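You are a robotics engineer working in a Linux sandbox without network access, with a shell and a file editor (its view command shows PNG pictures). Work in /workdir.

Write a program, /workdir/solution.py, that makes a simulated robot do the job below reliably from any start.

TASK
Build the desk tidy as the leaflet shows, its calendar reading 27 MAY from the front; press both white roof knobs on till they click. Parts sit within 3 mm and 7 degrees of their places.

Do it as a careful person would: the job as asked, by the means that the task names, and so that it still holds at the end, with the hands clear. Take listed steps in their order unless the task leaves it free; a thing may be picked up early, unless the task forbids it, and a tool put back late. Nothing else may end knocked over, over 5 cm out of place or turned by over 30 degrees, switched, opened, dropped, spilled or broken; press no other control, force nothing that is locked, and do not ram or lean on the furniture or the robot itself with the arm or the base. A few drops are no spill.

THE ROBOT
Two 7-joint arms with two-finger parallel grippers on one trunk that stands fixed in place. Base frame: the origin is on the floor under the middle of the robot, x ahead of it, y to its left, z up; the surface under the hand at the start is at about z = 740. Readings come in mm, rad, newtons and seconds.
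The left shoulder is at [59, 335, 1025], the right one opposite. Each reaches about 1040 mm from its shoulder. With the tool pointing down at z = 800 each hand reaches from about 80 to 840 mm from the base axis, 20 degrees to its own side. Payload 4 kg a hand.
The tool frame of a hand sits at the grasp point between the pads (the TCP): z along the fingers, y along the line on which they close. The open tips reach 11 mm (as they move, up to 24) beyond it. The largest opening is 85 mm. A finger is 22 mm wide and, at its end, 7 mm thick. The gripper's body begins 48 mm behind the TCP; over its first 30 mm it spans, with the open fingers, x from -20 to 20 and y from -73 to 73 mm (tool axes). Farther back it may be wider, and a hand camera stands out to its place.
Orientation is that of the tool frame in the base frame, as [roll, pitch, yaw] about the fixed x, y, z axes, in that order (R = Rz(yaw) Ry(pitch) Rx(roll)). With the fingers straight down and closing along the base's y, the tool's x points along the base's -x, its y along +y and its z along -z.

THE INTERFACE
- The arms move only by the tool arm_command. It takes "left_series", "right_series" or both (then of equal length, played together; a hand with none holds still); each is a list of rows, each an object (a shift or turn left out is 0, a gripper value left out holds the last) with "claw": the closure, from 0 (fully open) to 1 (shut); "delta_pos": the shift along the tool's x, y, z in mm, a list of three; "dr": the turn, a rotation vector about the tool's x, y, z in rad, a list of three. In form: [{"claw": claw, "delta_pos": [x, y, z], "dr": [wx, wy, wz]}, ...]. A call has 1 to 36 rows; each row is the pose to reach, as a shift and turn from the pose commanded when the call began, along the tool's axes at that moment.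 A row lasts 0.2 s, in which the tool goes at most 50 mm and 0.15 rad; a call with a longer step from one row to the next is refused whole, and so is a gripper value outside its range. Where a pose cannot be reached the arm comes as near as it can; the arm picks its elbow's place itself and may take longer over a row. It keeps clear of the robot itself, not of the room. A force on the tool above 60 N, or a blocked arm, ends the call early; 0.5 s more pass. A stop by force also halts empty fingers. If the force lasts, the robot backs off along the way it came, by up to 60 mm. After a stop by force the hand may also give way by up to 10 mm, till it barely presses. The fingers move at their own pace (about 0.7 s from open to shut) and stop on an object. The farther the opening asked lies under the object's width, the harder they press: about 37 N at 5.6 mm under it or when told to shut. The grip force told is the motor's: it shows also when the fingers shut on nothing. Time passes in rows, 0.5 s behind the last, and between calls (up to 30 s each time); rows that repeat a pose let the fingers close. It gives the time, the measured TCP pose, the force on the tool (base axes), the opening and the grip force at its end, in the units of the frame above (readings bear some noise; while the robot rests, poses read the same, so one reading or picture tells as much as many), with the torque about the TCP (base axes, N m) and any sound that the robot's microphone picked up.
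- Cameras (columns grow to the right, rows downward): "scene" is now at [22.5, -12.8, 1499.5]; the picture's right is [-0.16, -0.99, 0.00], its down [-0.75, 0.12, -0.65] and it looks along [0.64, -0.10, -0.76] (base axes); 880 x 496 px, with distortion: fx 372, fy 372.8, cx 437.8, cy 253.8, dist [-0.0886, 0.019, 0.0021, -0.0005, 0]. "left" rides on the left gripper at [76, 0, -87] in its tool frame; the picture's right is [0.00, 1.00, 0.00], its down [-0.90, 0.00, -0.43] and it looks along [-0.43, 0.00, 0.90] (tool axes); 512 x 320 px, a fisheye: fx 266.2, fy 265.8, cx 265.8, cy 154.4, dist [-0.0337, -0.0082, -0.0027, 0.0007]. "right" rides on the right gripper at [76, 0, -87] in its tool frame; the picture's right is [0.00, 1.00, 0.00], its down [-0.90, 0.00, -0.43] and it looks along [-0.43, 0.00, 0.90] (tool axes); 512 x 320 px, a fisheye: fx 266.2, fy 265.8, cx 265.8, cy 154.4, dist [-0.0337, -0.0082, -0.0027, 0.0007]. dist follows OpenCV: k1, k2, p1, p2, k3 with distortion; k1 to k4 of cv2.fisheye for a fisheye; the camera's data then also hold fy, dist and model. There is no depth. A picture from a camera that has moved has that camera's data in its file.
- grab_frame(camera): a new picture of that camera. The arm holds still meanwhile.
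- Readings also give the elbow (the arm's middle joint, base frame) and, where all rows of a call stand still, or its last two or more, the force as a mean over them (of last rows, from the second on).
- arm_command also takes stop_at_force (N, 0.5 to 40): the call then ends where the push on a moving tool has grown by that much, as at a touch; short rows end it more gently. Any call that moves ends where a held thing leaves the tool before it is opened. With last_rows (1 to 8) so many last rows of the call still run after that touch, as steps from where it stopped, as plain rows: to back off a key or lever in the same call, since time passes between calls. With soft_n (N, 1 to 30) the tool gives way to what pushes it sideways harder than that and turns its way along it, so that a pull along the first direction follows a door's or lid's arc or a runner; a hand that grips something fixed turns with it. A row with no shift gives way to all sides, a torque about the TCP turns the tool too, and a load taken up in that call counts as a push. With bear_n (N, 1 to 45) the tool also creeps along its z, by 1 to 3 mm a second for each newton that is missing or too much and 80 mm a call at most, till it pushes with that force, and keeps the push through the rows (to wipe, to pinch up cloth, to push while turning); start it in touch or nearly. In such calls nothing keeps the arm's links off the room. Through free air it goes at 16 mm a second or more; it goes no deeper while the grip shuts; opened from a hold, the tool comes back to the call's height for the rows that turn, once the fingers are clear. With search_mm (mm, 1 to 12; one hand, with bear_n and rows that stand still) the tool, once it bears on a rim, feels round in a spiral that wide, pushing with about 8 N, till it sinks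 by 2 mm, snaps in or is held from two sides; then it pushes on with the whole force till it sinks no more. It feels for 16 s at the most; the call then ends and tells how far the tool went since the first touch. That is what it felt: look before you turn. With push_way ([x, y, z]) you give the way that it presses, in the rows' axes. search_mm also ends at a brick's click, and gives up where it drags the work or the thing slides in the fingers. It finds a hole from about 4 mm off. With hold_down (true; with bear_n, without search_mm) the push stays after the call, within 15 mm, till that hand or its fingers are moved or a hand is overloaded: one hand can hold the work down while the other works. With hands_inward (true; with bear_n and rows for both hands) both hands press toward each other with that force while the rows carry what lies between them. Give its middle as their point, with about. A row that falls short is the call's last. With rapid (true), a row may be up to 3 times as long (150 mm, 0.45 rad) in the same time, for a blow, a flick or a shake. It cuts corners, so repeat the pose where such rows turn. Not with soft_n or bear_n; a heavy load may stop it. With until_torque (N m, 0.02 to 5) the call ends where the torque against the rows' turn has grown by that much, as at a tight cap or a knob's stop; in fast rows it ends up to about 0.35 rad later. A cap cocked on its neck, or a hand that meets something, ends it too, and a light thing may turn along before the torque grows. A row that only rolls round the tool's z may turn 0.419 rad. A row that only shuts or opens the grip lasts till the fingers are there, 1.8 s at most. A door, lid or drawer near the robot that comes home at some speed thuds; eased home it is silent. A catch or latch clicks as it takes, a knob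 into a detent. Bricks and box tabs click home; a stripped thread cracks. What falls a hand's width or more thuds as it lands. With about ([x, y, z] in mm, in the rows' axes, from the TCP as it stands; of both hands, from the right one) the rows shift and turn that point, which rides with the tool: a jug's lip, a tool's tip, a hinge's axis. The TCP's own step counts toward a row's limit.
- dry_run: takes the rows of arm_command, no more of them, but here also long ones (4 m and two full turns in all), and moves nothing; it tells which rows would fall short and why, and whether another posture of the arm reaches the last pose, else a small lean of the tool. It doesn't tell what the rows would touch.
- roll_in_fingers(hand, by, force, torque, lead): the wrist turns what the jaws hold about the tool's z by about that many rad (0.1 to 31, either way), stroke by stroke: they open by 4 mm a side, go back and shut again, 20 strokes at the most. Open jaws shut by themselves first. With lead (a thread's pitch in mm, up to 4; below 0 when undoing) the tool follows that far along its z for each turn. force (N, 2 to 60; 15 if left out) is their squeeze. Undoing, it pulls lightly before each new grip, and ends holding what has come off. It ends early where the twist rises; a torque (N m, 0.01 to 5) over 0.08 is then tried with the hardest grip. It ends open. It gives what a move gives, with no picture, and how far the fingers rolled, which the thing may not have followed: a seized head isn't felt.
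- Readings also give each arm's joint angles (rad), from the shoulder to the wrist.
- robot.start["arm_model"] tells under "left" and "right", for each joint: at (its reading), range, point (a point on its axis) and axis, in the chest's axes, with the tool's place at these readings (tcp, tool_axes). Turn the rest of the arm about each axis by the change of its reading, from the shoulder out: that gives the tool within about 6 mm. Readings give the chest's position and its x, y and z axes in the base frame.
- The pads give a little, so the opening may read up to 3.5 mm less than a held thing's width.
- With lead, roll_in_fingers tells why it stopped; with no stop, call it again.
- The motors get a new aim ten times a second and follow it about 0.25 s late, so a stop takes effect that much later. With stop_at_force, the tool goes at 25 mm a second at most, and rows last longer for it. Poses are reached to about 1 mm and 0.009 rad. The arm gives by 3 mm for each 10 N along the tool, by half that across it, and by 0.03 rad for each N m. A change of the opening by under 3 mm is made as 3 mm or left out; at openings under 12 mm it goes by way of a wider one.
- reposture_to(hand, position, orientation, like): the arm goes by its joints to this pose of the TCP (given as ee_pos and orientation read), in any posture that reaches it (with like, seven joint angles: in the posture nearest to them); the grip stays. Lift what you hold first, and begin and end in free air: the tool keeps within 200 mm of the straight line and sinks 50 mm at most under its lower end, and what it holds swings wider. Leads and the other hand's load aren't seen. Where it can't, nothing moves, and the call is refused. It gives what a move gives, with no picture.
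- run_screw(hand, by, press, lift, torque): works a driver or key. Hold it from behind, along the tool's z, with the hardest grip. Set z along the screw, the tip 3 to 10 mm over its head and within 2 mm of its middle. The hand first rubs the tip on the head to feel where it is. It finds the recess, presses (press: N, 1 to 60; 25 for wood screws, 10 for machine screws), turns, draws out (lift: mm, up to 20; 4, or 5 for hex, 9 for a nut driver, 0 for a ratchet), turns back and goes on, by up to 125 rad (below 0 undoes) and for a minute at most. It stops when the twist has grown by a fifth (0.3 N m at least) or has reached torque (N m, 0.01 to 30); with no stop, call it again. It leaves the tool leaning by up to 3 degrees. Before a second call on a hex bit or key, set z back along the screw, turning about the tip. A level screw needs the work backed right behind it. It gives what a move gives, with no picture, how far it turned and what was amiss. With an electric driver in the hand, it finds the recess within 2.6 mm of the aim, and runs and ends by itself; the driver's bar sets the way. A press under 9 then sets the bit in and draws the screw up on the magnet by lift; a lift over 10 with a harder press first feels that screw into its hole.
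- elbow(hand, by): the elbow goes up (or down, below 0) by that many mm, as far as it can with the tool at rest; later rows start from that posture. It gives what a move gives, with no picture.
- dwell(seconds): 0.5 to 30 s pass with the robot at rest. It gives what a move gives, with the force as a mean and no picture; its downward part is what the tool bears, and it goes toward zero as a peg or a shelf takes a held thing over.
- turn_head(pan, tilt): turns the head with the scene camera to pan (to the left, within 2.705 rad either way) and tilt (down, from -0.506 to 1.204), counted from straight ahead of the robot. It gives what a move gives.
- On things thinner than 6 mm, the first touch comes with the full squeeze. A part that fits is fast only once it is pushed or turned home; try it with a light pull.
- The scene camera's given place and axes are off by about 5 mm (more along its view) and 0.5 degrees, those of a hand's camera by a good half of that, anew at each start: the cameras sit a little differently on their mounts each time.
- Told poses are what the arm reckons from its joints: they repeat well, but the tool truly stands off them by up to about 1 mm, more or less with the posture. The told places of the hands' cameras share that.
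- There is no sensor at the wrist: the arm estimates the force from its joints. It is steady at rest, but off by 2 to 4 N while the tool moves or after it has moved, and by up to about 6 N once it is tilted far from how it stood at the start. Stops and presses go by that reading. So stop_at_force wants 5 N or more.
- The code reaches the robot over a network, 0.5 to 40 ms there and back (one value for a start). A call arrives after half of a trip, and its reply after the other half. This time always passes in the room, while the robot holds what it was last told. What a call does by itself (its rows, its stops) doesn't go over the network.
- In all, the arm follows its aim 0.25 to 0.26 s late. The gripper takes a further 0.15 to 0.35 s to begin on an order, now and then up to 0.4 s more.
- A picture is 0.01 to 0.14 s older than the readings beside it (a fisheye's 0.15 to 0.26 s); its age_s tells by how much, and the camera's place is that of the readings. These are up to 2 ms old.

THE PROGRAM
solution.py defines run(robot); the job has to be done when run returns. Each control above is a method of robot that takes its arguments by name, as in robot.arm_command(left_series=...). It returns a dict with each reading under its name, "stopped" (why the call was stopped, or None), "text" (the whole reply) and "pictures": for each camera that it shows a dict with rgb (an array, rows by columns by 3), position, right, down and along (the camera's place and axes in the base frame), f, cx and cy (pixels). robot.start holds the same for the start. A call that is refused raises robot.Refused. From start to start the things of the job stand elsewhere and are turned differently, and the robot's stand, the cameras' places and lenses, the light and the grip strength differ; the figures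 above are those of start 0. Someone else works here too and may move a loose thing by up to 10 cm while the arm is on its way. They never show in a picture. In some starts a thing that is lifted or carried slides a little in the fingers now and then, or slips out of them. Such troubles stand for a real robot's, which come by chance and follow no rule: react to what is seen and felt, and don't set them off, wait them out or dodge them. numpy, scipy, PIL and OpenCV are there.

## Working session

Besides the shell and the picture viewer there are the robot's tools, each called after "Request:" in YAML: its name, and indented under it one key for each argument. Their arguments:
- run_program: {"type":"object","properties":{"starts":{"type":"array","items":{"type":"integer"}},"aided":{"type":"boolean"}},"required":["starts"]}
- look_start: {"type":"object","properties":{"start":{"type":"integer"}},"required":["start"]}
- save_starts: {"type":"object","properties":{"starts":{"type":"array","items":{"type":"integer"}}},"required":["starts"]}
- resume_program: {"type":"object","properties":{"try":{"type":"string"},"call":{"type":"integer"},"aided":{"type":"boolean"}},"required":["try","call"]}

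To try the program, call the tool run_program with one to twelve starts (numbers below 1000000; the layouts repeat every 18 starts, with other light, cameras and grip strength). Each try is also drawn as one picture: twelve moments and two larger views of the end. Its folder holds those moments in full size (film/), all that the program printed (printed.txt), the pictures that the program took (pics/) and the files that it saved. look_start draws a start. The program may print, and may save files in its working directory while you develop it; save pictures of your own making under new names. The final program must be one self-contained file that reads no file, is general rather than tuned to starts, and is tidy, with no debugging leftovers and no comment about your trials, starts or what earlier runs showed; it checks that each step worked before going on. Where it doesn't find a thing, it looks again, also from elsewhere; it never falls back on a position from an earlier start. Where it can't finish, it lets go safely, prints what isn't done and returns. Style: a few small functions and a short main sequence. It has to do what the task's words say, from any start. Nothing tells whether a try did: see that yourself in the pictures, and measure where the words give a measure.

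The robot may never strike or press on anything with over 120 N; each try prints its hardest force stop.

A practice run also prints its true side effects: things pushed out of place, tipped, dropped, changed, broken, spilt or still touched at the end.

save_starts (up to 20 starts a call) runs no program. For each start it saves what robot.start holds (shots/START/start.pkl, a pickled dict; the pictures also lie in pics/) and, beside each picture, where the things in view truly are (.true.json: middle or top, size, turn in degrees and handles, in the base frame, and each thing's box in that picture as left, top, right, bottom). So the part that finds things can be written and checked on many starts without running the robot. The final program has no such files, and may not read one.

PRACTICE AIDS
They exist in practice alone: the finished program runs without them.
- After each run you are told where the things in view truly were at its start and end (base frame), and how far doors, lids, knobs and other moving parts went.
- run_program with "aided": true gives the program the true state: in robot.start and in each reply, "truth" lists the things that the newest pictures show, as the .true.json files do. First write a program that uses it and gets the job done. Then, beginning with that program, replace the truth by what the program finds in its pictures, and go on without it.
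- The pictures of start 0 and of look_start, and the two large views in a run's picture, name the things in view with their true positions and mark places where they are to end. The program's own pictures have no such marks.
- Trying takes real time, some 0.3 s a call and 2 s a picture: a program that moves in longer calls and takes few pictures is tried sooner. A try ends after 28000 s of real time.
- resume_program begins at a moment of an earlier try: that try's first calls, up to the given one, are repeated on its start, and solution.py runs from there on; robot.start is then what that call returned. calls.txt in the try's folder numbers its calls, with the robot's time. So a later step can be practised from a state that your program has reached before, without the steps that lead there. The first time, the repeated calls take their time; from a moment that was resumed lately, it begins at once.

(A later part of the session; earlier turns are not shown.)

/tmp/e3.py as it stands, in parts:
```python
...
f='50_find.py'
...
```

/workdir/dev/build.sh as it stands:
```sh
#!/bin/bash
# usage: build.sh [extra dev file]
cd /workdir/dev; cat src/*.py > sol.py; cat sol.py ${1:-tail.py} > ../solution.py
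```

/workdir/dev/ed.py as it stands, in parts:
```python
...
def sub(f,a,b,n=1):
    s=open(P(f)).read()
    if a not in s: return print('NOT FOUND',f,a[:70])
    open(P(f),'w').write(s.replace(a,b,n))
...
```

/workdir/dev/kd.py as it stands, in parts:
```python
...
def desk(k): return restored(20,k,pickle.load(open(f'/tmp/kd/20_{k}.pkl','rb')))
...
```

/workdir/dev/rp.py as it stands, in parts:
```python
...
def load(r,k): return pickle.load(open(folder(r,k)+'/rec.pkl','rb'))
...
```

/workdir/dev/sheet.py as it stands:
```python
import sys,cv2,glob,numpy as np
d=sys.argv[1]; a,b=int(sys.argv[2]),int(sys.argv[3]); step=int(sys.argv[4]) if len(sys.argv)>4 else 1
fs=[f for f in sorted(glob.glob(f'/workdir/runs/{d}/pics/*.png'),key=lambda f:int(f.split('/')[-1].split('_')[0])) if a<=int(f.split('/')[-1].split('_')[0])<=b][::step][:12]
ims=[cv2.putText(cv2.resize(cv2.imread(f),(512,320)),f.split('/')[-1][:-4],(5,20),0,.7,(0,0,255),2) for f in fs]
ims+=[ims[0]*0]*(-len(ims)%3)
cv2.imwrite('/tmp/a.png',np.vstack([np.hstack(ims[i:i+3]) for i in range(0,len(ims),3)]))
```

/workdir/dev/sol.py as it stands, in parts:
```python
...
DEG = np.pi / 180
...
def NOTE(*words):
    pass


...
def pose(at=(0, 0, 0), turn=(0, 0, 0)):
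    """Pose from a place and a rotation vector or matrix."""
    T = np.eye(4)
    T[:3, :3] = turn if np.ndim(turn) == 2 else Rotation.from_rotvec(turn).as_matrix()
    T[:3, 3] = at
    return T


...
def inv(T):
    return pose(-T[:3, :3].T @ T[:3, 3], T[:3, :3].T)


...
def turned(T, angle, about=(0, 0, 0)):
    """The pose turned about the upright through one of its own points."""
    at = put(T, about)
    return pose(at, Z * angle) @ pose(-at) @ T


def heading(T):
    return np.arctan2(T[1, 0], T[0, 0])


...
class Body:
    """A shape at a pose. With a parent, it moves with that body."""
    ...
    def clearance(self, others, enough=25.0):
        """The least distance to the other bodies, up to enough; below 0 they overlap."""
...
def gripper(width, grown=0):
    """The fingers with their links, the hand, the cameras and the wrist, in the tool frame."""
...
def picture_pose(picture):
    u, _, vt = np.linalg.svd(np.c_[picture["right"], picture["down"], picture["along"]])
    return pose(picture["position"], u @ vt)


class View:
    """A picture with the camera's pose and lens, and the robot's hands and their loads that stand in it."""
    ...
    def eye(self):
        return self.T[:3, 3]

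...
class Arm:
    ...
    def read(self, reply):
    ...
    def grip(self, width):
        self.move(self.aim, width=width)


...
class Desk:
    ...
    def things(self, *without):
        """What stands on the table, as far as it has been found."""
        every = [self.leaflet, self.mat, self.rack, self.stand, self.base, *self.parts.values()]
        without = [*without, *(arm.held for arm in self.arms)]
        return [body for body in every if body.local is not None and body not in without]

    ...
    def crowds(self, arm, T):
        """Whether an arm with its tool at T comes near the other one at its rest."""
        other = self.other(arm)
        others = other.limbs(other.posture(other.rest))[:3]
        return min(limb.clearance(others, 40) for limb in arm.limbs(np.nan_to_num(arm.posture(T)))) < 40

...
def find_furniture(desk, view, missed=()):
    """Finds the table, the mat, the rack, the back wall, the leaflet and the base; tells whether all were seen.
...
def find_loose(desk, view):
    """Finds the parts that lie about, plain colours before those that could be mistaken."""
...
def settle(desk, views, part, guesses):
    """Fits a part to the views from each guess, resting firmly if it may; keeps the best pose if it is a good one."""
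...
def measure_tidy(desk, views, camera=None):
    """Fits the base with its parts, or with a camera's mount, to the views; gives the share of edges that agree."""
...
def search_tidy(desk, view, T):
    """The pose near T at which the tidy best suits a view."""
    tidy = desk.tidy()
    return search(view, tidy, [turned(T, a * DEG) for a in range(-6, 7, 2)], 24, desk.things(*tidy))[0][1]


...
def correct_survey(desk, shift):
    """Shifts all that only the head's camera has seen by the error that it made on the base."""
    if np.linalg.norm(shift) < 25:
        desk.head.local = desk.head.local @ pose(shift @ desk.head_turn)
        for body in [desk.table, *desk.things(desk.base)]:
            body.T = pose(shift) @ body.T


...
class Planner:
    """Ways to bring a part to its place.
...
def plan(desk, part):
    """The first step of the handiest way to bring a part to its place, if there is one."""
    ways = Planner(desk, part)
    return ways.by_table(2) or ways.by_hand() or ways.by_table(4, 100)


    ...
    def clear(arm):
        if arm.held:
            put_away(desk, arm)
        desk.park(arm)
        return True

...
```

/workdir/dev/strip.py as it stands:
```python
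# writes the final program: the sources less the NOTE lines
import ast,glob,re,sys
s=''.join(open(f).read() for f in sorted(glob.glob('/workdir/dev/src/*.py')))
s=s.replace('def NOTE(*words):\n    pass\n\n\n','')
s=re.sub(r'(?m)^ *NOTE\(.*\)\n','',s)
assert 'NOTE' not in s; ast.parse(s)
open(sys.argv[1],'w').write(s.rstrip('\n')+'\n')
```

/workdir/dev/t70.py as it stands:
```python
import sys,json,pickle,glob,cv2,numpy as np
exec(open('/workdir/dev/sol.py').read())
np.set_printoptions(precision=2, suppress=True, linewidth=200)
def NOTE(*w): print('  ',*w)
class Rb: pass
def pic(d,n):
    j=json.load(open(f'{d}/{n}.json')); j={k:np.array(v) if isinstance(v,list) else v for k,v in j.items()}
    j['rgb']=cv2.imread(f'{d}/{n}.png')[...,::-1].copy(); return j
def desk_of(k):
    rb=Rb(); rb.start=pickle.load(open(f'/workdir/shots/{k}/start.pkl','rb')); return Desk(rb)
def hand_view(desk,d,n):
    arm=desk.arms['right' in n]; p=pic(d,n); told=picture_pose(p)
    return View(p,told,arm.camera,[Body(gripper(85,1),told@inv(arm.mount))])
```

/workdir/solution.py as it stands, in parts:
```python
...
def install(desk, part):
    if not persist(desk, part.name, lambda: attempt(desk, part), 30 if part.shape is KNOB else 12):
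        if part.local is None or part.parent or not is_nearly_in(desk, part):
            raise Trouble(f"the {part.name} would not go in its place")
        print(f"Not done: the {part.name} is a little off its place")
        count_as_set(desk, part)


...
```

View /tmp/b.png

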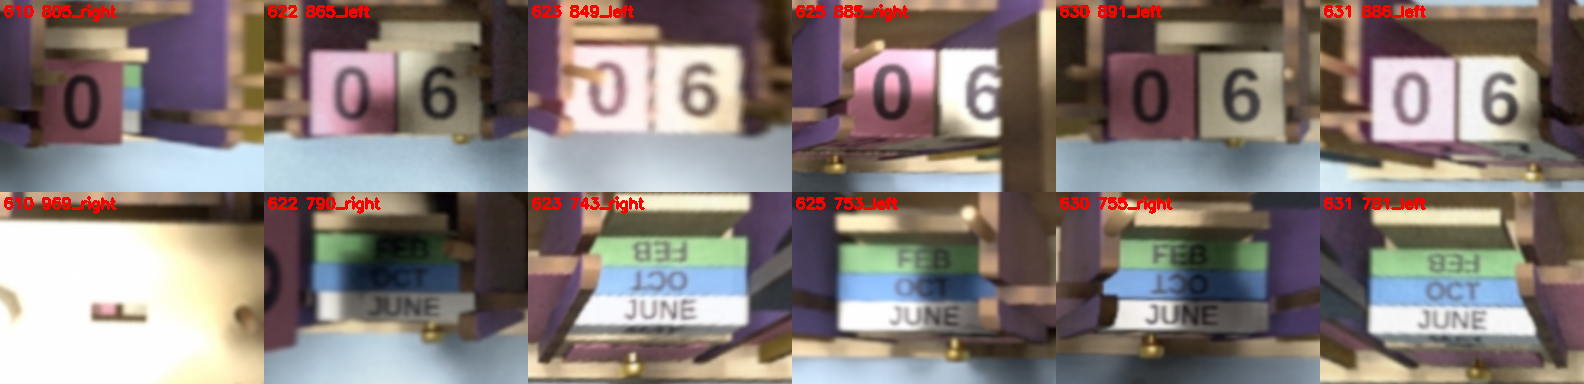

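View /tmp/a.png

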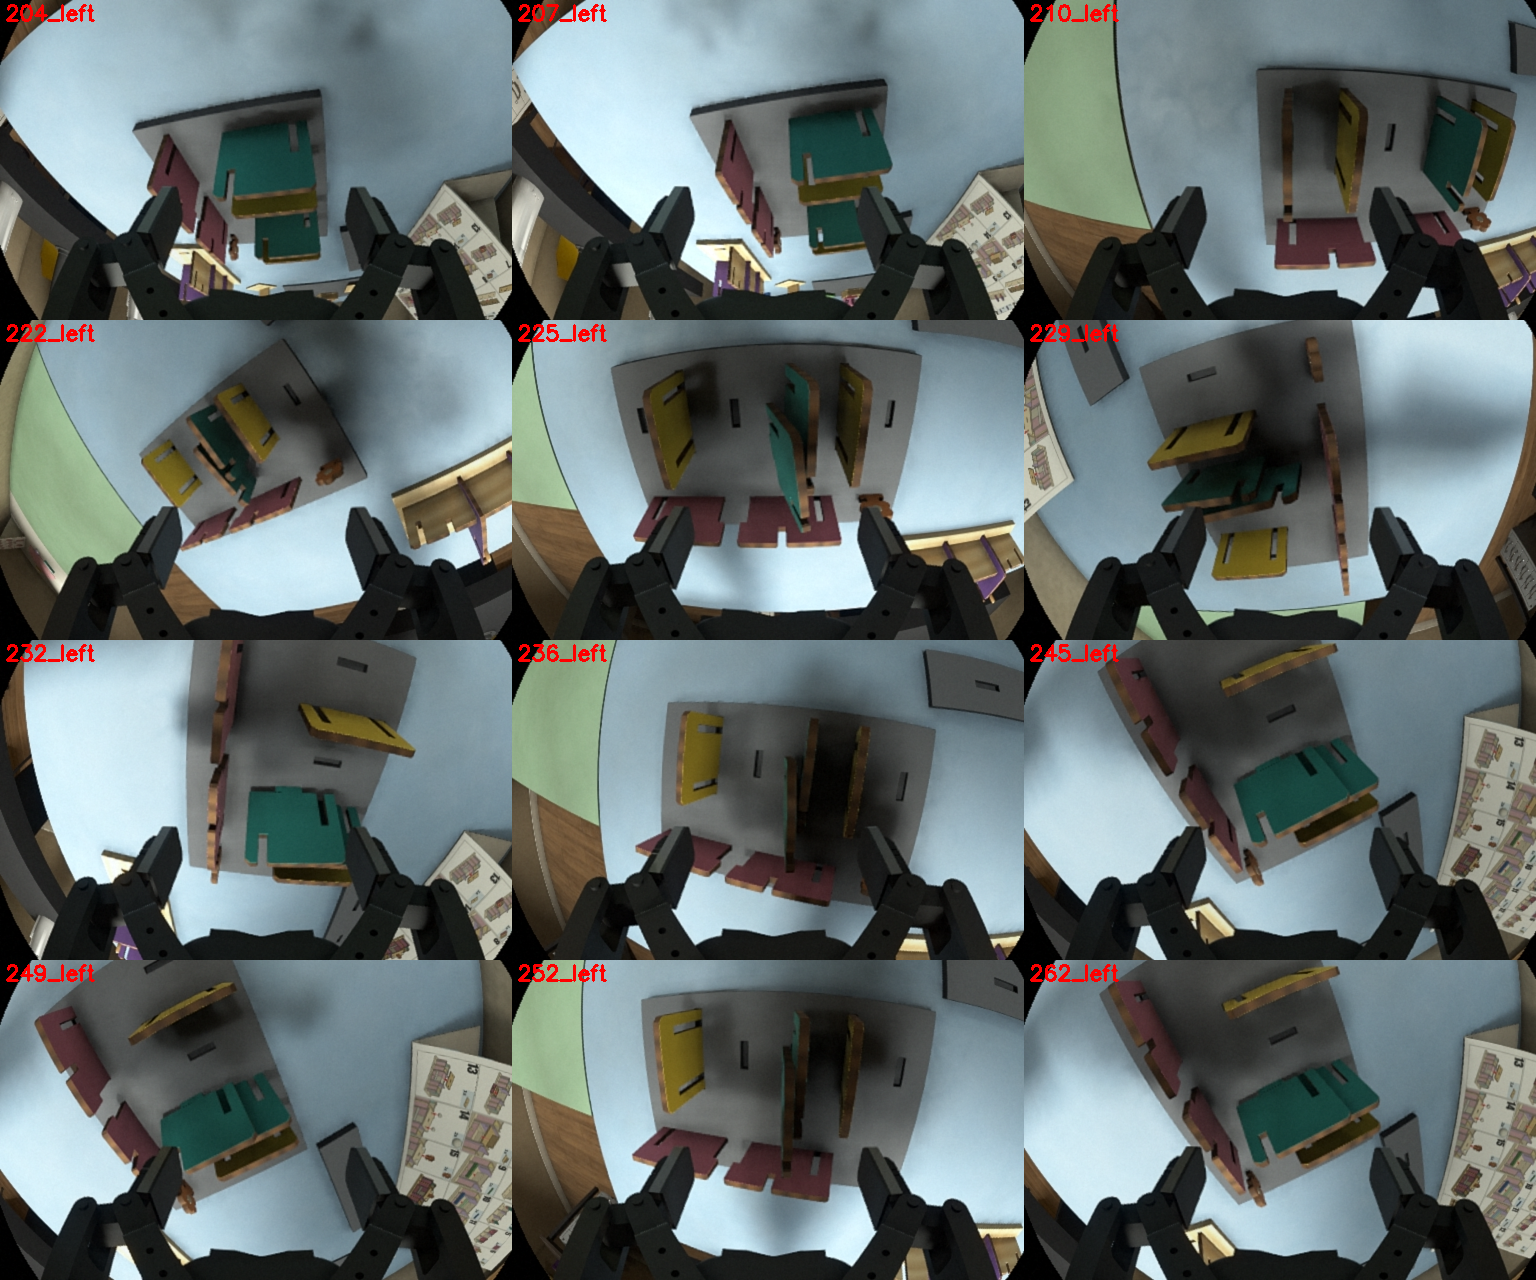

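```bash
cd /workdir; sed -n 205,250p runs/039_start624/calls.txt | tr '\n' ';'; echo; sed -n 1,150p dev/src/60_plan.py; rm -f /tmp/a.png; python dev/sheet.py 039_start610 770 905 3
```

```text
205 374.7 s arm_command;206 380.2 s arm_command;207 381.1 s arm_command;208 382.0 s arm_command;209 383.8 s arm_command;210 386.4 s reposture_to;211 387.4 s dwell;212 387.4 s grab_frame;213 388.3 s arm_command;214 389.3 s dwell;215 389.3 s grab_frame;216 393.2 s reposture_to;217 394.2 s dwell;218 394.3 s grab_frame;219 397.0 s arm_command;220 399.1 s arm_command;221 404.6 s arm_command;222 405.7 s arm_command;223 406.6 s arm_command;224 408.2 s arm_command;225 411.0 s reposture_to;226 412.0 s dwell;227 412.0 s grab_frame;228 412.9 s arm_command;229 413.9 s dwell;230 413.9 s grab_frame;231 418.5 s reposture_to;232 419.5 s dwell;233 419.5 s grab_frame;234 421.8 s arm_command;235 423.9 s arm_command;236 429.4 s arm_command;237 430.5 s arm_command;238 431.4 s arm_command;239 433.2 s arm_command;240 437.1 s reposture_to;241 438.1 s dwell;242 438.1 s grab_frame;243 439.0 s arm_command;244 440.0 s dwell;245 440.1 s grab_frame;246 446.6 s reposture_to;247 452.3 s reposture_to;248 453.3 s dwell;249 453.3 s grab_frame;250 455.5 s arm_command;
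# ---------------------------------------------------------------- planning

# The part is taken at one pose and left at another: in its place (final), with the other hand (then), or on the table.
Step = namedtuple("Step", "arm grip opening take leave final then")


def let_go_width(span):
    return min(max(span + 7, 12), OPEN)


def free_spots(desk, part):
    """A roomy spot on the table in front of each arm."""
    spots = np.mgrid[300:760:12, -500:500:12, TABLE_TOP:TABLE_TOP + 1].reshape(3, -1).T
    spare = np.minimum(desk.free_space(part)(spots) - np.linalg.norm(part.shape.size) / 2, 55)
    return [spots[np.argmax(6 * spare - np.linalg.norm(spots[:, :2] - [480, y], axis=1))] for y in (-230, 230)]


def leeways(part):
    """Poses that the closing fingers may bring a part into, each with its angle to them and a fee.

    A part that leans in its slot is stood upright, or it would jam there. At the edge of the reach
    a loose part may be turned a little, and the back wall leant in its stand.
    """
    if part.racked:
        foot = Z * (part.shape.lo[2] + 4)
        leans = (0, 3, -3, 6, -6) if part.shape is BACK_WALL else (0,)
        upright = pose(put(part.T, foot), Z * heading(part.T))
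        return [(upright @ spin(X, a * DEG) @ pose(-foot), a, a * a / 5) for a in leans]
    angles = (0,) if part.shape is ROOF else (0, 15, -15, 30, -30)
    return [(turned(part.T, a * DEG, part.shape.middle), a, abs(a) / 3) for a in angles]


class Planner:
    """Ways to bring a part to its place.

    Its poses are where it lies, where it goes, and where it can be laid down; each option is an arm with a grip.
    The costs of taking and leaving it at each pose with each option are tabled, and struck out as they prove unfit.
    """

    def __init__(self, desk, part):
        self.desk, self.part, self.checked = desk, part, {}
        starts, slack, fees = zip(*leeways(part))
        goals, self.spots = [desk.goal(part) @ S for S in part.same], free_spots(desk, part)
        stages = [pose(at, Z * a * DEG) @ rest
                  for at, a, rest in itertools.product(self.spots, range(0, 360, 45), part.shape.rests)]
        self.poses, self.options = np.array([*starts, *goals, *stages]), list(itertools.product(desk.arms, part.grips))
        kinds = np.repeat([0, 1, 2], [len(starts), len(goals), len(stages)])
        self.is_start, self.is_goal = kinds == 0, kinds == 1
        self.slack = np.r_[slack, np.zeros(len(kinds) - len(slack))]

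        costs = self.costs(fees)
        lowest = np.stack([(self.poses[:, 2, :3] @ put(grip.T, gripper(round(grip.width)).hull).T).min(1)
                           for grip in part.grips] * 2, 1) + self.poses[:, 2, 3:] - TABLE_TOP
        self.drop = np.maximum(1.5 - lowest, 0) * ~self.is_goal[:, None]
        is_hold = np.tile(np.arange(len(part.grips)) < len(part.holds), 2)
        self.take = np.where(~self.is_goal[:, None] & (self.drop < 1.2), costs, np.inf)
        self.leave = np.where(np.where(self.is_goal[:, None], is_hold, ~self.is_start[:, None] & (self.drop < 8)),
                              costs + self.drop / 2, np.inf)

    def costs(self, fees):
        """How awkward each option is at each pose; those that have been tried cost more."""
        desk, part = self.desk, self.part
        tools = self.poses[:, None] @ np.array([grip.T for grip in part.grips])
        slant = np.arccos(np.clip(-tools[..., 2, 2], -1, 1))
        upright = slant < 1.15
        costs, lift = np.full((len(self.poses), 2, len(part.grips)), np.inf), max(desk.lift(part), 70)
        for i, arm in enumerate(desk.arms):
            T, start = tools[upright], self.is_start[np.nonzero(upright)[0]]
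            costs[:, i][upright] = (arm.strain(T) + arm.strain(raised(T, lift)) + 2 * slant[upright] ** 2
                                    + start * (0.3 * arm.detour(T) + 2 * (arm.aim is arm.rest)))
        costs = costs.reshape(len(self.poses), -1) + [grip.cost for _, grip in self.options]
        costs[self.is_start] += np.c_[list(fees)] + [2 * part.tried[option] + part.tried[arm] / 2
                                                     for option, (arm, _) in enumerate(self.options)]
        return costs

    def opening(self, node, grip):
        """How wide the fingers come in: wider where they are askew to the part, or it leans in its holder."""
        part, angle = self.part, abs(self.slack[node]) * DEG
        sway = apart(self.poses[node], part.T)[1] * part.shape.size[2] * (self.is_start[node] and part.racked)
        return min(grip.width / np.cos(angle) + 22 * np.tan(angle) + max(16, 7 + 2 * sway), OPEN)

    def fits(self, grip, width):
        """Whether the hand comes in along its fingers to a grip without touching the part."""
        hands = [Body(gripper(round(w)), grip.T @ pose(-Z * back))
                 for w, back in ((grip.width + 1, 0), (width, 0), (width, 20))]
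        return Body(self.part.shape, np.eye(4)).clearance(hands, 2) > -0.3

    def can_turn(self, node, grip):
        """Whether the closing fingers would swing the part round, and neither jam on it nor pass over it."""
        corners, reach = self.part.shape.corners, tip_reach(self.opening(node, grip) - 16)
        tips = put(self.poses[node] @ grip.T, [[-11, 0, reach], [11, 0, reach]])
        deep = tips[:, 2].max() < put(self.poses[node], corners)[:, 2].max() - 3.5
        skew = grip.width * np.tan(abs(self.slack[node]) * DEG)
        return (deep or grip.width < 15) and skew < 0.4 * np.ptp(corners @ grip.T[:3, 0])

    def can_take(self, node, option):
        arm, grip = self.options[option]
        T, width = self.poses[node] @ grip.T, self.opening(node, grip)
        hands = [Body(gripper(round(width)), raised(T, rise)) for rise in (0, 12, 25, 50)]
        lying = Body(self.part.shape, self.part.T if self.is_start[node] else self.poses[node])
        return ((not self.slack[node] or self.can_turn(node, grip)) and self.fits(grip, width)
                and lying.clearance(hands, 2) > 0.2 and self.desk.room(hands, self.part, enough=2) > 0.2
                and not self.desk.crowds(arm, T))

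    def can_leave(self, node, option):
        (arm, grip), goal = self.options[option], self.desk.goal(self.part)
        T = raised(self.poses[node] @ grip.T, self.drop[node, option])
        way = [goal @ W @ inv(goal) @ T for W in self.part.way] if self.is_goal[node] else [T]
        hands = [Body(gripper(round(grip.width)), T) for T in way]
        hands.append(Body(gripper(round(let_go_width(grip.width))), way[-1]))
        return (arm.strain(np.array([*way, raised(way[-1], 120 * self.is_goal[node])])).max() < np.inf
                and self.desk.room(hands, self.part, enough=2) > 0.2 and not self.desk.crowds(arm, T))

    def holds_up(self, table, node, option):
        """Checks an entry of take or leave, and strikes it out if it is unfit."""
        key = table is self.take, node, option
        if key not in self.checked:
            self.checked[key] = (self.can_take if table is self.take else self.can_leave)(node, option)
            table[node, option] += 0 if self.checked[key] else np.inf
        return self.checked[key]

    def step(self, a, option, b):
        arm, grip = self.options[option]
        self.part.tried.update([option, arm])
        NOTE("plan", self.part.name, arm.name, "slack", self.slack[a], "w", grip.width, "final", self.is_goal[b], "tilts", np.degrees(np.arccos(-np.array([(self.poses[n] @ grip.T)[2, 2] for n in (a, b)]).clip(-1, 1))).round())
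        return Step(arm, grip, self.opening(a, grip), self.poses[a], raised(self.poses[b], self.drop[b, option]),
                    self.is_goal[b], None)

    def by_table(self, picks, unfinished=np.inf):
        """The first step of the best way with so many picks at most; at a cost, the way may end on the table."""
        for _ in range(3000):
            values = [np.where(self.is_goal, 0, unfinished)]
            for _ in range(picks):
                onward = (self.leave + values[-1][:, None]).min(0)
                best = (self.take + onward).min(1) + 12
                values.append(np.minimum(best, values[0]))
            node, steps = np.argmin(best[self.is_start]), []
            if best[node] == np.inf:
                return None
            for value in values[-2::-1]:
                option = np.argmin(self.take[node] + (self.leave + value[:, None]).min(0))
                steps.append((node, option, np.argmin(self.leave[:, option] + value)))
                node = steps[-1][2]
                if value[node] == values[0][node]:
                    break
            if all([self.holds_up(self.take, a, o) & self.holds_up(self.leave, b, o) for a, o, b in steps]):
                return self.step(*steps[0])

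    def can_pass(self, first, second):
        """Whether one hand can take the part from the other without their touching."""
```

View /tmp/a.png

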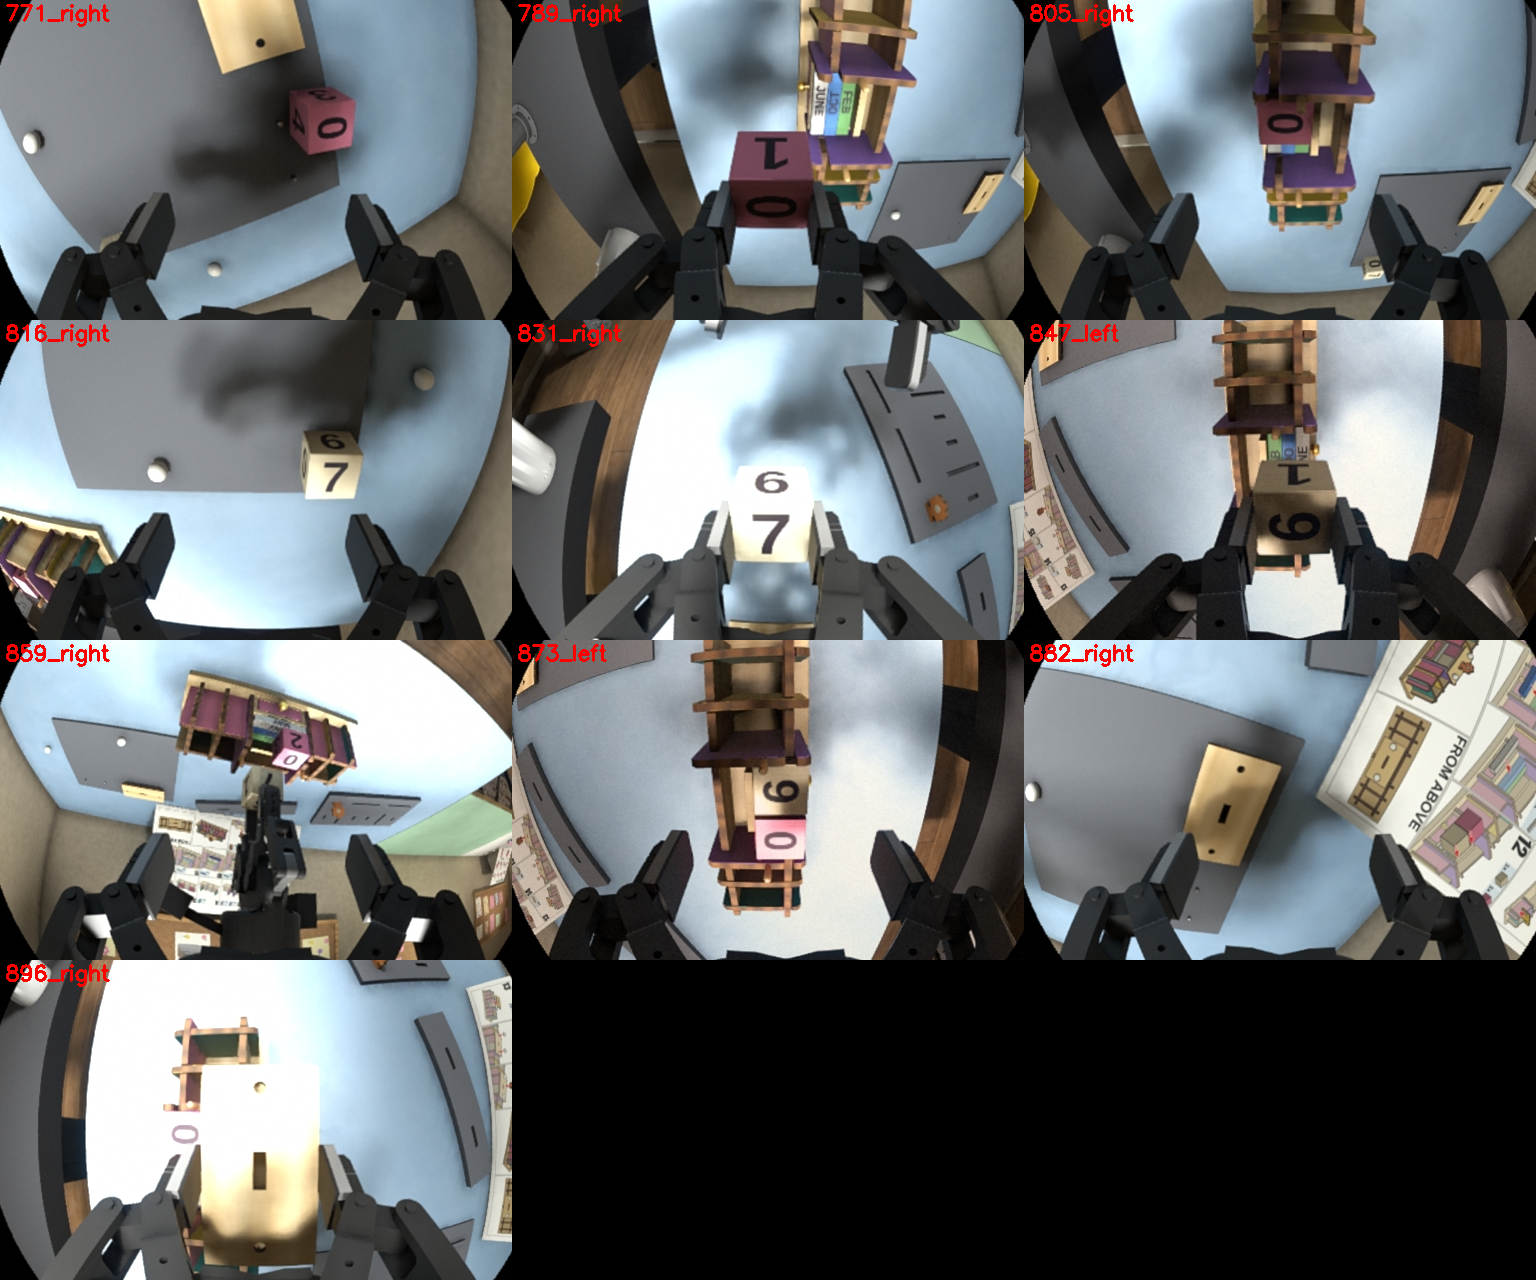

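```bash
cd /workdir/dev; python - <<'E'
from ed import *
sub('src/60_plan.py','''    def can_take(self, node, option):
''','''    def is_alone(self, node, grip):
        """Whether the fingers shut on the part with no other part between them."""
        others = [body for body in self.desk.things(self.part) if isinstance(body, Part)]
        return Body(gripper(round(grip.width)), self.poses[node] @ grip.T).clearance(others, 2) > -1

    def can_take(self, node, option):
''')
sub('src/60_plan.py','''                and not self.desk.crowds(arm, T))

    def can_leave''','''                and self.is_alone(node, grip) and not self.desk.crowds(arm, T))

    def can_leave''')
E
cat src/*.py > sol.py; sed -n 168,204p ../runs/039_start624/calls.txt | tr '\n' ';'; ls ../runs/039_start624/pics | grep png | head -14 | tr '\n' ' '
```

```text
168 302.3 s grab_frame;169 303.4 s dwell;170 303.4 s grab_frame;171 308.6 s reposture_to;172 312.2 s reposture_to;173 313.2 s dwell;174 313.2 s grab_frame;175 314.9 s arm_command;176 315.9 s dwell;177 315.9 s grab_frame;178 320.3 s reposture_to;179 321.4 s dwell;180 321.4 s grab_frame;181 324.0 s arm_command;182 325.9 s arm_command;183 327.2 s arm_command;184 328.3 s arm_command;185 329.6 s arm_command;186 331.2 s reposture_to;187 332.9 s reposture_to;188 334.4 s arm_command;189 336.2 s reposture_to;190 337.2 s dwell;191 337.2 s grab_frame;192 339.1 s reposture_to;193 340.1 s dwell;194 340.1 s grab_frame;195 346.9 s reposture_to;196 347.9 s dwell;197 347.9 s grab_frame;198 359.7 s reposture_to;199 360.7 s dwell;200 360.7 s grab_frame;201 368.8 s reposture_to;202 369.8 s dwell;203 369.8 s grab_frame;204 372.6 s arm_command;000_left.png 000_right.png 000_scene.png 006_scene.png 010_left.png 014_left.png 018_left.png 022_left.png 026_left.png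 031_right.png 035_right.png 039_right.png 043_right.png 047_right.png 
```

Request:
save_starts:
  starts: [624]

```text
shots/624: start.pkl, pics/000_scene.true.json, pics/000_right.true.json, pics/000_left.true.json
```

```bash
cd /workdir/dev; cat > t76.py <<'E'
exec(open('t70.py').read())
d='/workdir/runs/039_start624/pics'
desk=desk_of(624)
p=pic(d,'006_scene'); v=View(p,picture_pose(p),desk.head,[])
print(find_furniture(desk,v,[])); find_loose(desk,v); rough=desk.base.T
def cal(arm,views):
    results=[]
    for T in desk.base.T, turned(desk.base.T, np.pi):
        arm.camera.local = np.eye(4)
        desk.base.T = search_tidy(desk, views[0], T)
        results.append((measure_tidy(desk, views, arm.camera), desk.base.T, arm.camera.local))
    edges, desk.base.T, arm.camera.local = max(results, key=lambda r: r[0])
for arm in desk.arms:
    ns=[f.split('/')[-1][:-4] for f in sorted(glob.glob(d+f'/0[0-4]?_{arm.name}.png'))][1:6]
    cal(arm,[hand_view(desk,d,n) for n in ns])
correct_survey(desk,(desk.base.T-rough)[:3,3]*[1,1,0])
for n in ('back wall','left tall wall','right tall wall'):
    q=desk.parts[n]; q.parent,q.seat=desk.base,q.place; q.local=q.seat
desk.base.T=pose([476,3,753],Z*-np.pi/2)
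L,R=desk.arms; part=desk.parts['left end wall']
views=[hand_view(desk,d,n) for n in ('245_left','249_left','252_left')]
T=pose([654,274,760],Z*-84*DEG); print(settle(desk,views,part,[T,turned(T,np.pi)]))
print('believed neighbour',desk.parts['right end wall'].middle, heading(desk.parts['right end wall'].T)/DEG, 'truth 683 270 784 -84')
pickle.dump(dict(bodies={n:getattr(desk,n).local for n in "table leaflet mat rack stand base".split()},parts={n:(None if p.local is None else p.T,p.seat,p.home,None) for n,p in desk.parts.items()},cams=[(c.local,c.grey,c.bright) for c in [desk.head,*(a.camera for a in desk.arms)]],arms=[(picture_pose(pic(d,'252_left'))@inv(L.mount),L.mount),(None,R.mount)]),open('/tmp/state624.pkl','wb'))
R.aim=R.rest
for use in (0,1):
    keep=Planner.is_alone
    if not use: Planner.is_alone=lambda *a:True
    part.tried.clear()
    for _ in range(3):
        s=plan(desk,part); print(use,s and (s.grip.T[:3,3],s.final,bool(s.then)))
    Planner.is_alone=keep
E
timeout 200 python t76.py
```

```text
True
   tidy 0.6059529892692896 [0.6] [572.25 -20.37 753.  ] 149.62876655702453
   tidy 0.7467882836587872 [0.7] [572.17 -20.38 753.  ] -30.309666245742775
   tidy 0.8896705020920502 [0.9] [571.55 -19.46 752.98] -30.273714484166703
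   tidy 0.7267447916666666 [0.7] [571.55 -19.5  752.99] 149.80759512510457
   settle left end wall 0.8184481903152699 0.7142857142857143 0.9652727639329606 [654.7  268.64 790.51] [-0.22 -0.    0.98]
True
believed neighbour [684.88 267.79 783.05] -88.57576538573615 truth 683 270 784 -84
   plan left end wall left slack 0.0 w 6 final True tilts [12.  0.]
0 (array([ 0.  ,  0.  , 76.25]), np.True_, False)
   plan left end wall left slack 0.0 w 6 final True tilts [19. 15.]
0 (array([ 0.  , -3.43, 78.27]), np.True_, False)
   plan left end wall left slack 0.0 w 6 final True tilts [12.  0.]
0 (array([ 0.  ,  0.  , 76.25]), np.True_, False)
   handover 7.946605070219366 [444.   222.08 888.08]
   plan left end wall left slack 0.0 w 6 final True tilts [15. 15.]
   plan left end wall right slack 0.0 w 6.0 final False tilts [56. 56.]
1 (array([  0.  , -47.17,  67.91]), np.False_, True)
   handover 8.910954520327282 [ 420.   -214.08  888.08]
   plan left end wall right slack 0.0 w 6 final True tilts [15. 15.]
   plan left end wall left slack 0.0 w 6.0 final False tilts [56. 56.]
1 (array([  0.  , -47.17,  67.91]), np.False_, True)
   handover 10.146115477902182 [444. 244. 879.]
   plan left end wall left slack 0.0 w 6 final True tilts [15. 15.]
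   plan left end wall right slack 0.0 w 6.0 final False tilts [56. 56.]
1 (array([  0.  , -47.17,  67.91]), np.False_, True)
```

```bash
cd /workdir/dev; cat > exp_624.py <<'E'

def experiment(desk):
    desk.arms[0].aim = desk.arms[0].T
    desk.parts["left end wall"].goes = 2
    install(desk, desk.parts["left end wall"])
    install(desk, desk.parts["right end wall"])

CAP = 760
E
./build.sh; python - <<'E'
import pickle,base64
state=pickle.load(open('/tmp/state624.pkl','rb')); start=pickle.load(open('/workdir/shots/624/start.pkl','rb'))
start={a:b for a,b in start.items() if a!='truth'}; start['pictures']={c:{a:b for a,b in p.items() if a!='rgb'} for c,p in start['pictures'].items()}
with open('/workdir/solution.py','a') as f:
    f.write('\nimport base64\nRESUME = pickle.loads(base64.b64decode(%r))\n'%base64.b64encode(pickle.dumps((state,start))))
    f.write(open('/workdir/dev/exp_624.py').read())
E
```

```text
(no output)
```

Request:
resume_program:
  try: "039_start624"
  call: 215

```text
start 624: the program ran to its end; ended at 582 s after 110 calls; force stops 0; side effects: none; picture: runs/041_start624/film.png
truly, at the start (base frame, mm): desk tidy base middle [572.0, -19.0, 746.0], turned -30.0 degrees; tidy back wall middle [809.0, 41.0, 783.0], turned -81.0 degrees; tall inner wall middle [684.0, 307.0, 798.0], turned -89.0 degrees; tall inner wall middle [687.0, 181.0, 798.0], turned -89.0 degrees; end wall middle [682.0, 398.0, 783.0], turned -89.0 degrees; end wall middle [685.0, 266.0, 783.0], turned -89.0 degrees; front panel middle [591.0, 365.0, 779.0], turned 91.0 degrees; front panel middle [593.0, 265.0, 779.0], turned -89.0 degrees; pen divider middle [686.0, 222.0, 779.0], turned -89.0 degrees; pen divider middle [683.0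, 354.0, 779.0], turned -89.0 degrees; little drawer middle [751.0, -388.0, 758.0], turned -20.0 degrees; calendar shelf middle [560.0, -210.0, 757.0], turned -133.0 degrees; green month bar middle [668.0, -377.0, 752.0], turned -52.0 degrees; blue month bar middle [444.0, -353.0, 746.0], turned -146.0 degrees; white month bar middle [541.0, -392.0, 746.0], turned -121.0 degrees; pink date cube middle [754.0, -573.0, 758.0], turned 31.0 degrees
truly, at the end (base frame, mm): desk tidy base middle [476.0, 3.0, 746.0], turned -90.0 degrees; tidy back wall middle [500.0, 3.0, 784.0], turned -90.0 degrees; tall inner wall middle [475.0, 41.0, 799.0], turned -90.0 degrees; tall inner wall middle [475.0, -34.0, 799.0], turned -90.0 degrees; end wall middle [475.0, 112.0, 784.0], turned -90.0 degrees; end wall middle [476.0, -105.0, 784.0], turned -90.0 degrees; front panel middle [582.0, 367.0, 779.0], turned 95.0 degrees; front panel middle [591.0, 267.0, 779.0], turned -85.0 degrees; pen divider middle [687.0, 231.0, 779.0], turned -84.0 degrees; pen divider middle [675.0, 363.0, 779.0], turned -84.0 degrees; little drawer middle [751.0, -388.0, 758.0], turned -20.0 degrees; calendar shelf middle [560.0, -210.0, 757.0], turned -133.0 degrees; green month bar middle [668.0, -377.0, 752.0], turned -52.0 degrees; blue month bar middle [444.0, -353.0, 746.0], turned -146.0 degrees; white month bar middle [541.0, -392.0, 746.0], turned -121.0 degrees; pink date cube middle [754.0, -573.0, 758.0], turned 31.0 degrees
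```

```bash
cd /workdir; cp dev/solution_039.py solution.py; cut -c1-170 $(ls -d runs/04*_start624 | tail -1)/log.txt
```

```text
1@390 ===== left end wall
7@395 settle left end wall 0.86 0.83 0.96 [652.46 269.11 790.45] [-0.22  0.    0.98]
7@395 handover 7.95 [444.   222.08 888.08]
7@395 plan left end wall left slack 0.00 w 6 final True tilts [15. 15.]
7@395 plan left end wall right slack 0.00 w 6.00 final False tilts [56. 56.]
11@413 settle left end wall 0.70 0.54 0.95 [652.31 267.81 788.05] [-0.24 -0.    0.97]
14@419 grip 6.00 5.90
24@443 held [0.1  0.82 0.82] 0.90 [-1.42 -0.44 -1.42 -0.4  -0.08 -0.06]
24@443 travel left -13.12 [(-13.1, 3)]
31@467 held [0.61 0.72 0.77] 0.00 [-0.64  1.41  0.07 -0.    0.11 -2.06]
34@473 grip 6 5.90
43@487 tidy 0.87 [0.9 0.9 0.8 0.8] [474.25   3.15 752.94] -89.62
48@498 tidy 0.86 [0.9 0.9 0.8 0.8] [474.32   3.22 753.01] -89.60
50@499 held [0.25 0.79 0.79] 0.79 [ 1.26 -0.48 -1.02 -0.05 -0.19  4.98]
53@501 tidy 0.87 [0.9 0.9 0.9 0.9] [474.44   3.18 753.1 ] -89.61
55@503 held [0.79 0.82 0.82] 0.79 [ 0.  0. -0. -0. -0. -0.]
58@512 lower (0,0) 1.35 [-1.2  2.   6.5] None
64@518 tidy 0.87 [0.9 0.9 0.8 0.9] [474.34   2.99 753.34] -89.62
66@519 SITS left end wall 0.76 [-0.41 -0.23 -0.57  0.19  0.15 -0.15]
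66@519 ===== right end wall
73@532 settle right end wall 0.78 0.72 0.93 [682.17 266.15 785.35] [-0.21  0.    0.98]
73@532 plan right end wall left slack 0.00 w 6 final True tilts [0. 0.]
76@538 settle right end wall 0.67 0.61 0.91 [682.46 268.08 787.05] [-0.2   0.    0.98]
79@543 grip 6 5.90
89@553 tidy 0.81 [0.7 0.8 0.8 0.8 0.9] [473.47   4.9  751.73] -89.84
93@561 tidy 0.78 [0.6 0.8 0.8 0.8 0.9] [473.16   4.85 751.61] -89.75
95@562 held [0.36 0.48 0.53] 0.83 [ 0.5   2.37 -0.77  0.08 -0.26  0.26]
98@572 lower (0,0) 3.51 [-2.6  1.6  8.1] None
100@573 tidy 0.76 [0.7 0.8 0.8 0.7 0.9] [472.98   4.6  752.29] -89.74
102@575 held [0.58 0.73 0.73] 0.61 [ 0.22  2.51 -0.33  0.1   0.02 -0.61]
108@581 tidy 0.86 [1.  0.8 0.8 0.8 0.9] [473.38   4.72 751.93] -89.88
110@582 SITS right end wall 0.88 [ 0.07 -0.    0.36 -0.38 -0.05 -0.08]
110@582 END real 296.41
```

```bash
cd /workdir/dev; python strip.py /workdir/solution.py; cp -r src src_042; cp ../solution.py solution_042.py; diff solution_039.py ../solution.py; python -c "import ast;ast.parse(open('/workdir/solution.py').read())"; grep -c "NOTE\|pickle\|open(" ../solution.py; awk 'length>120' ../solution.py | wc -l
```

```text
1787a1788,1792
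>     def is_alone(self, node, grip):
>         """Whether the fingers shut on the part with no other part between them."""
>         others = [body for body in self.desk.things(self.part) if isinstance(body, Part)]
>         return Body(gripper(round(grip.width)), self.poses[node] @ grip.T).clearance(others, 2) > -1
> 
1795c1800
<                 and not self.desk.crowds(arm, T))
---
>                 and self.is_alone(node, grip) and not self.desk.crowds(arm, T))
0
0
```

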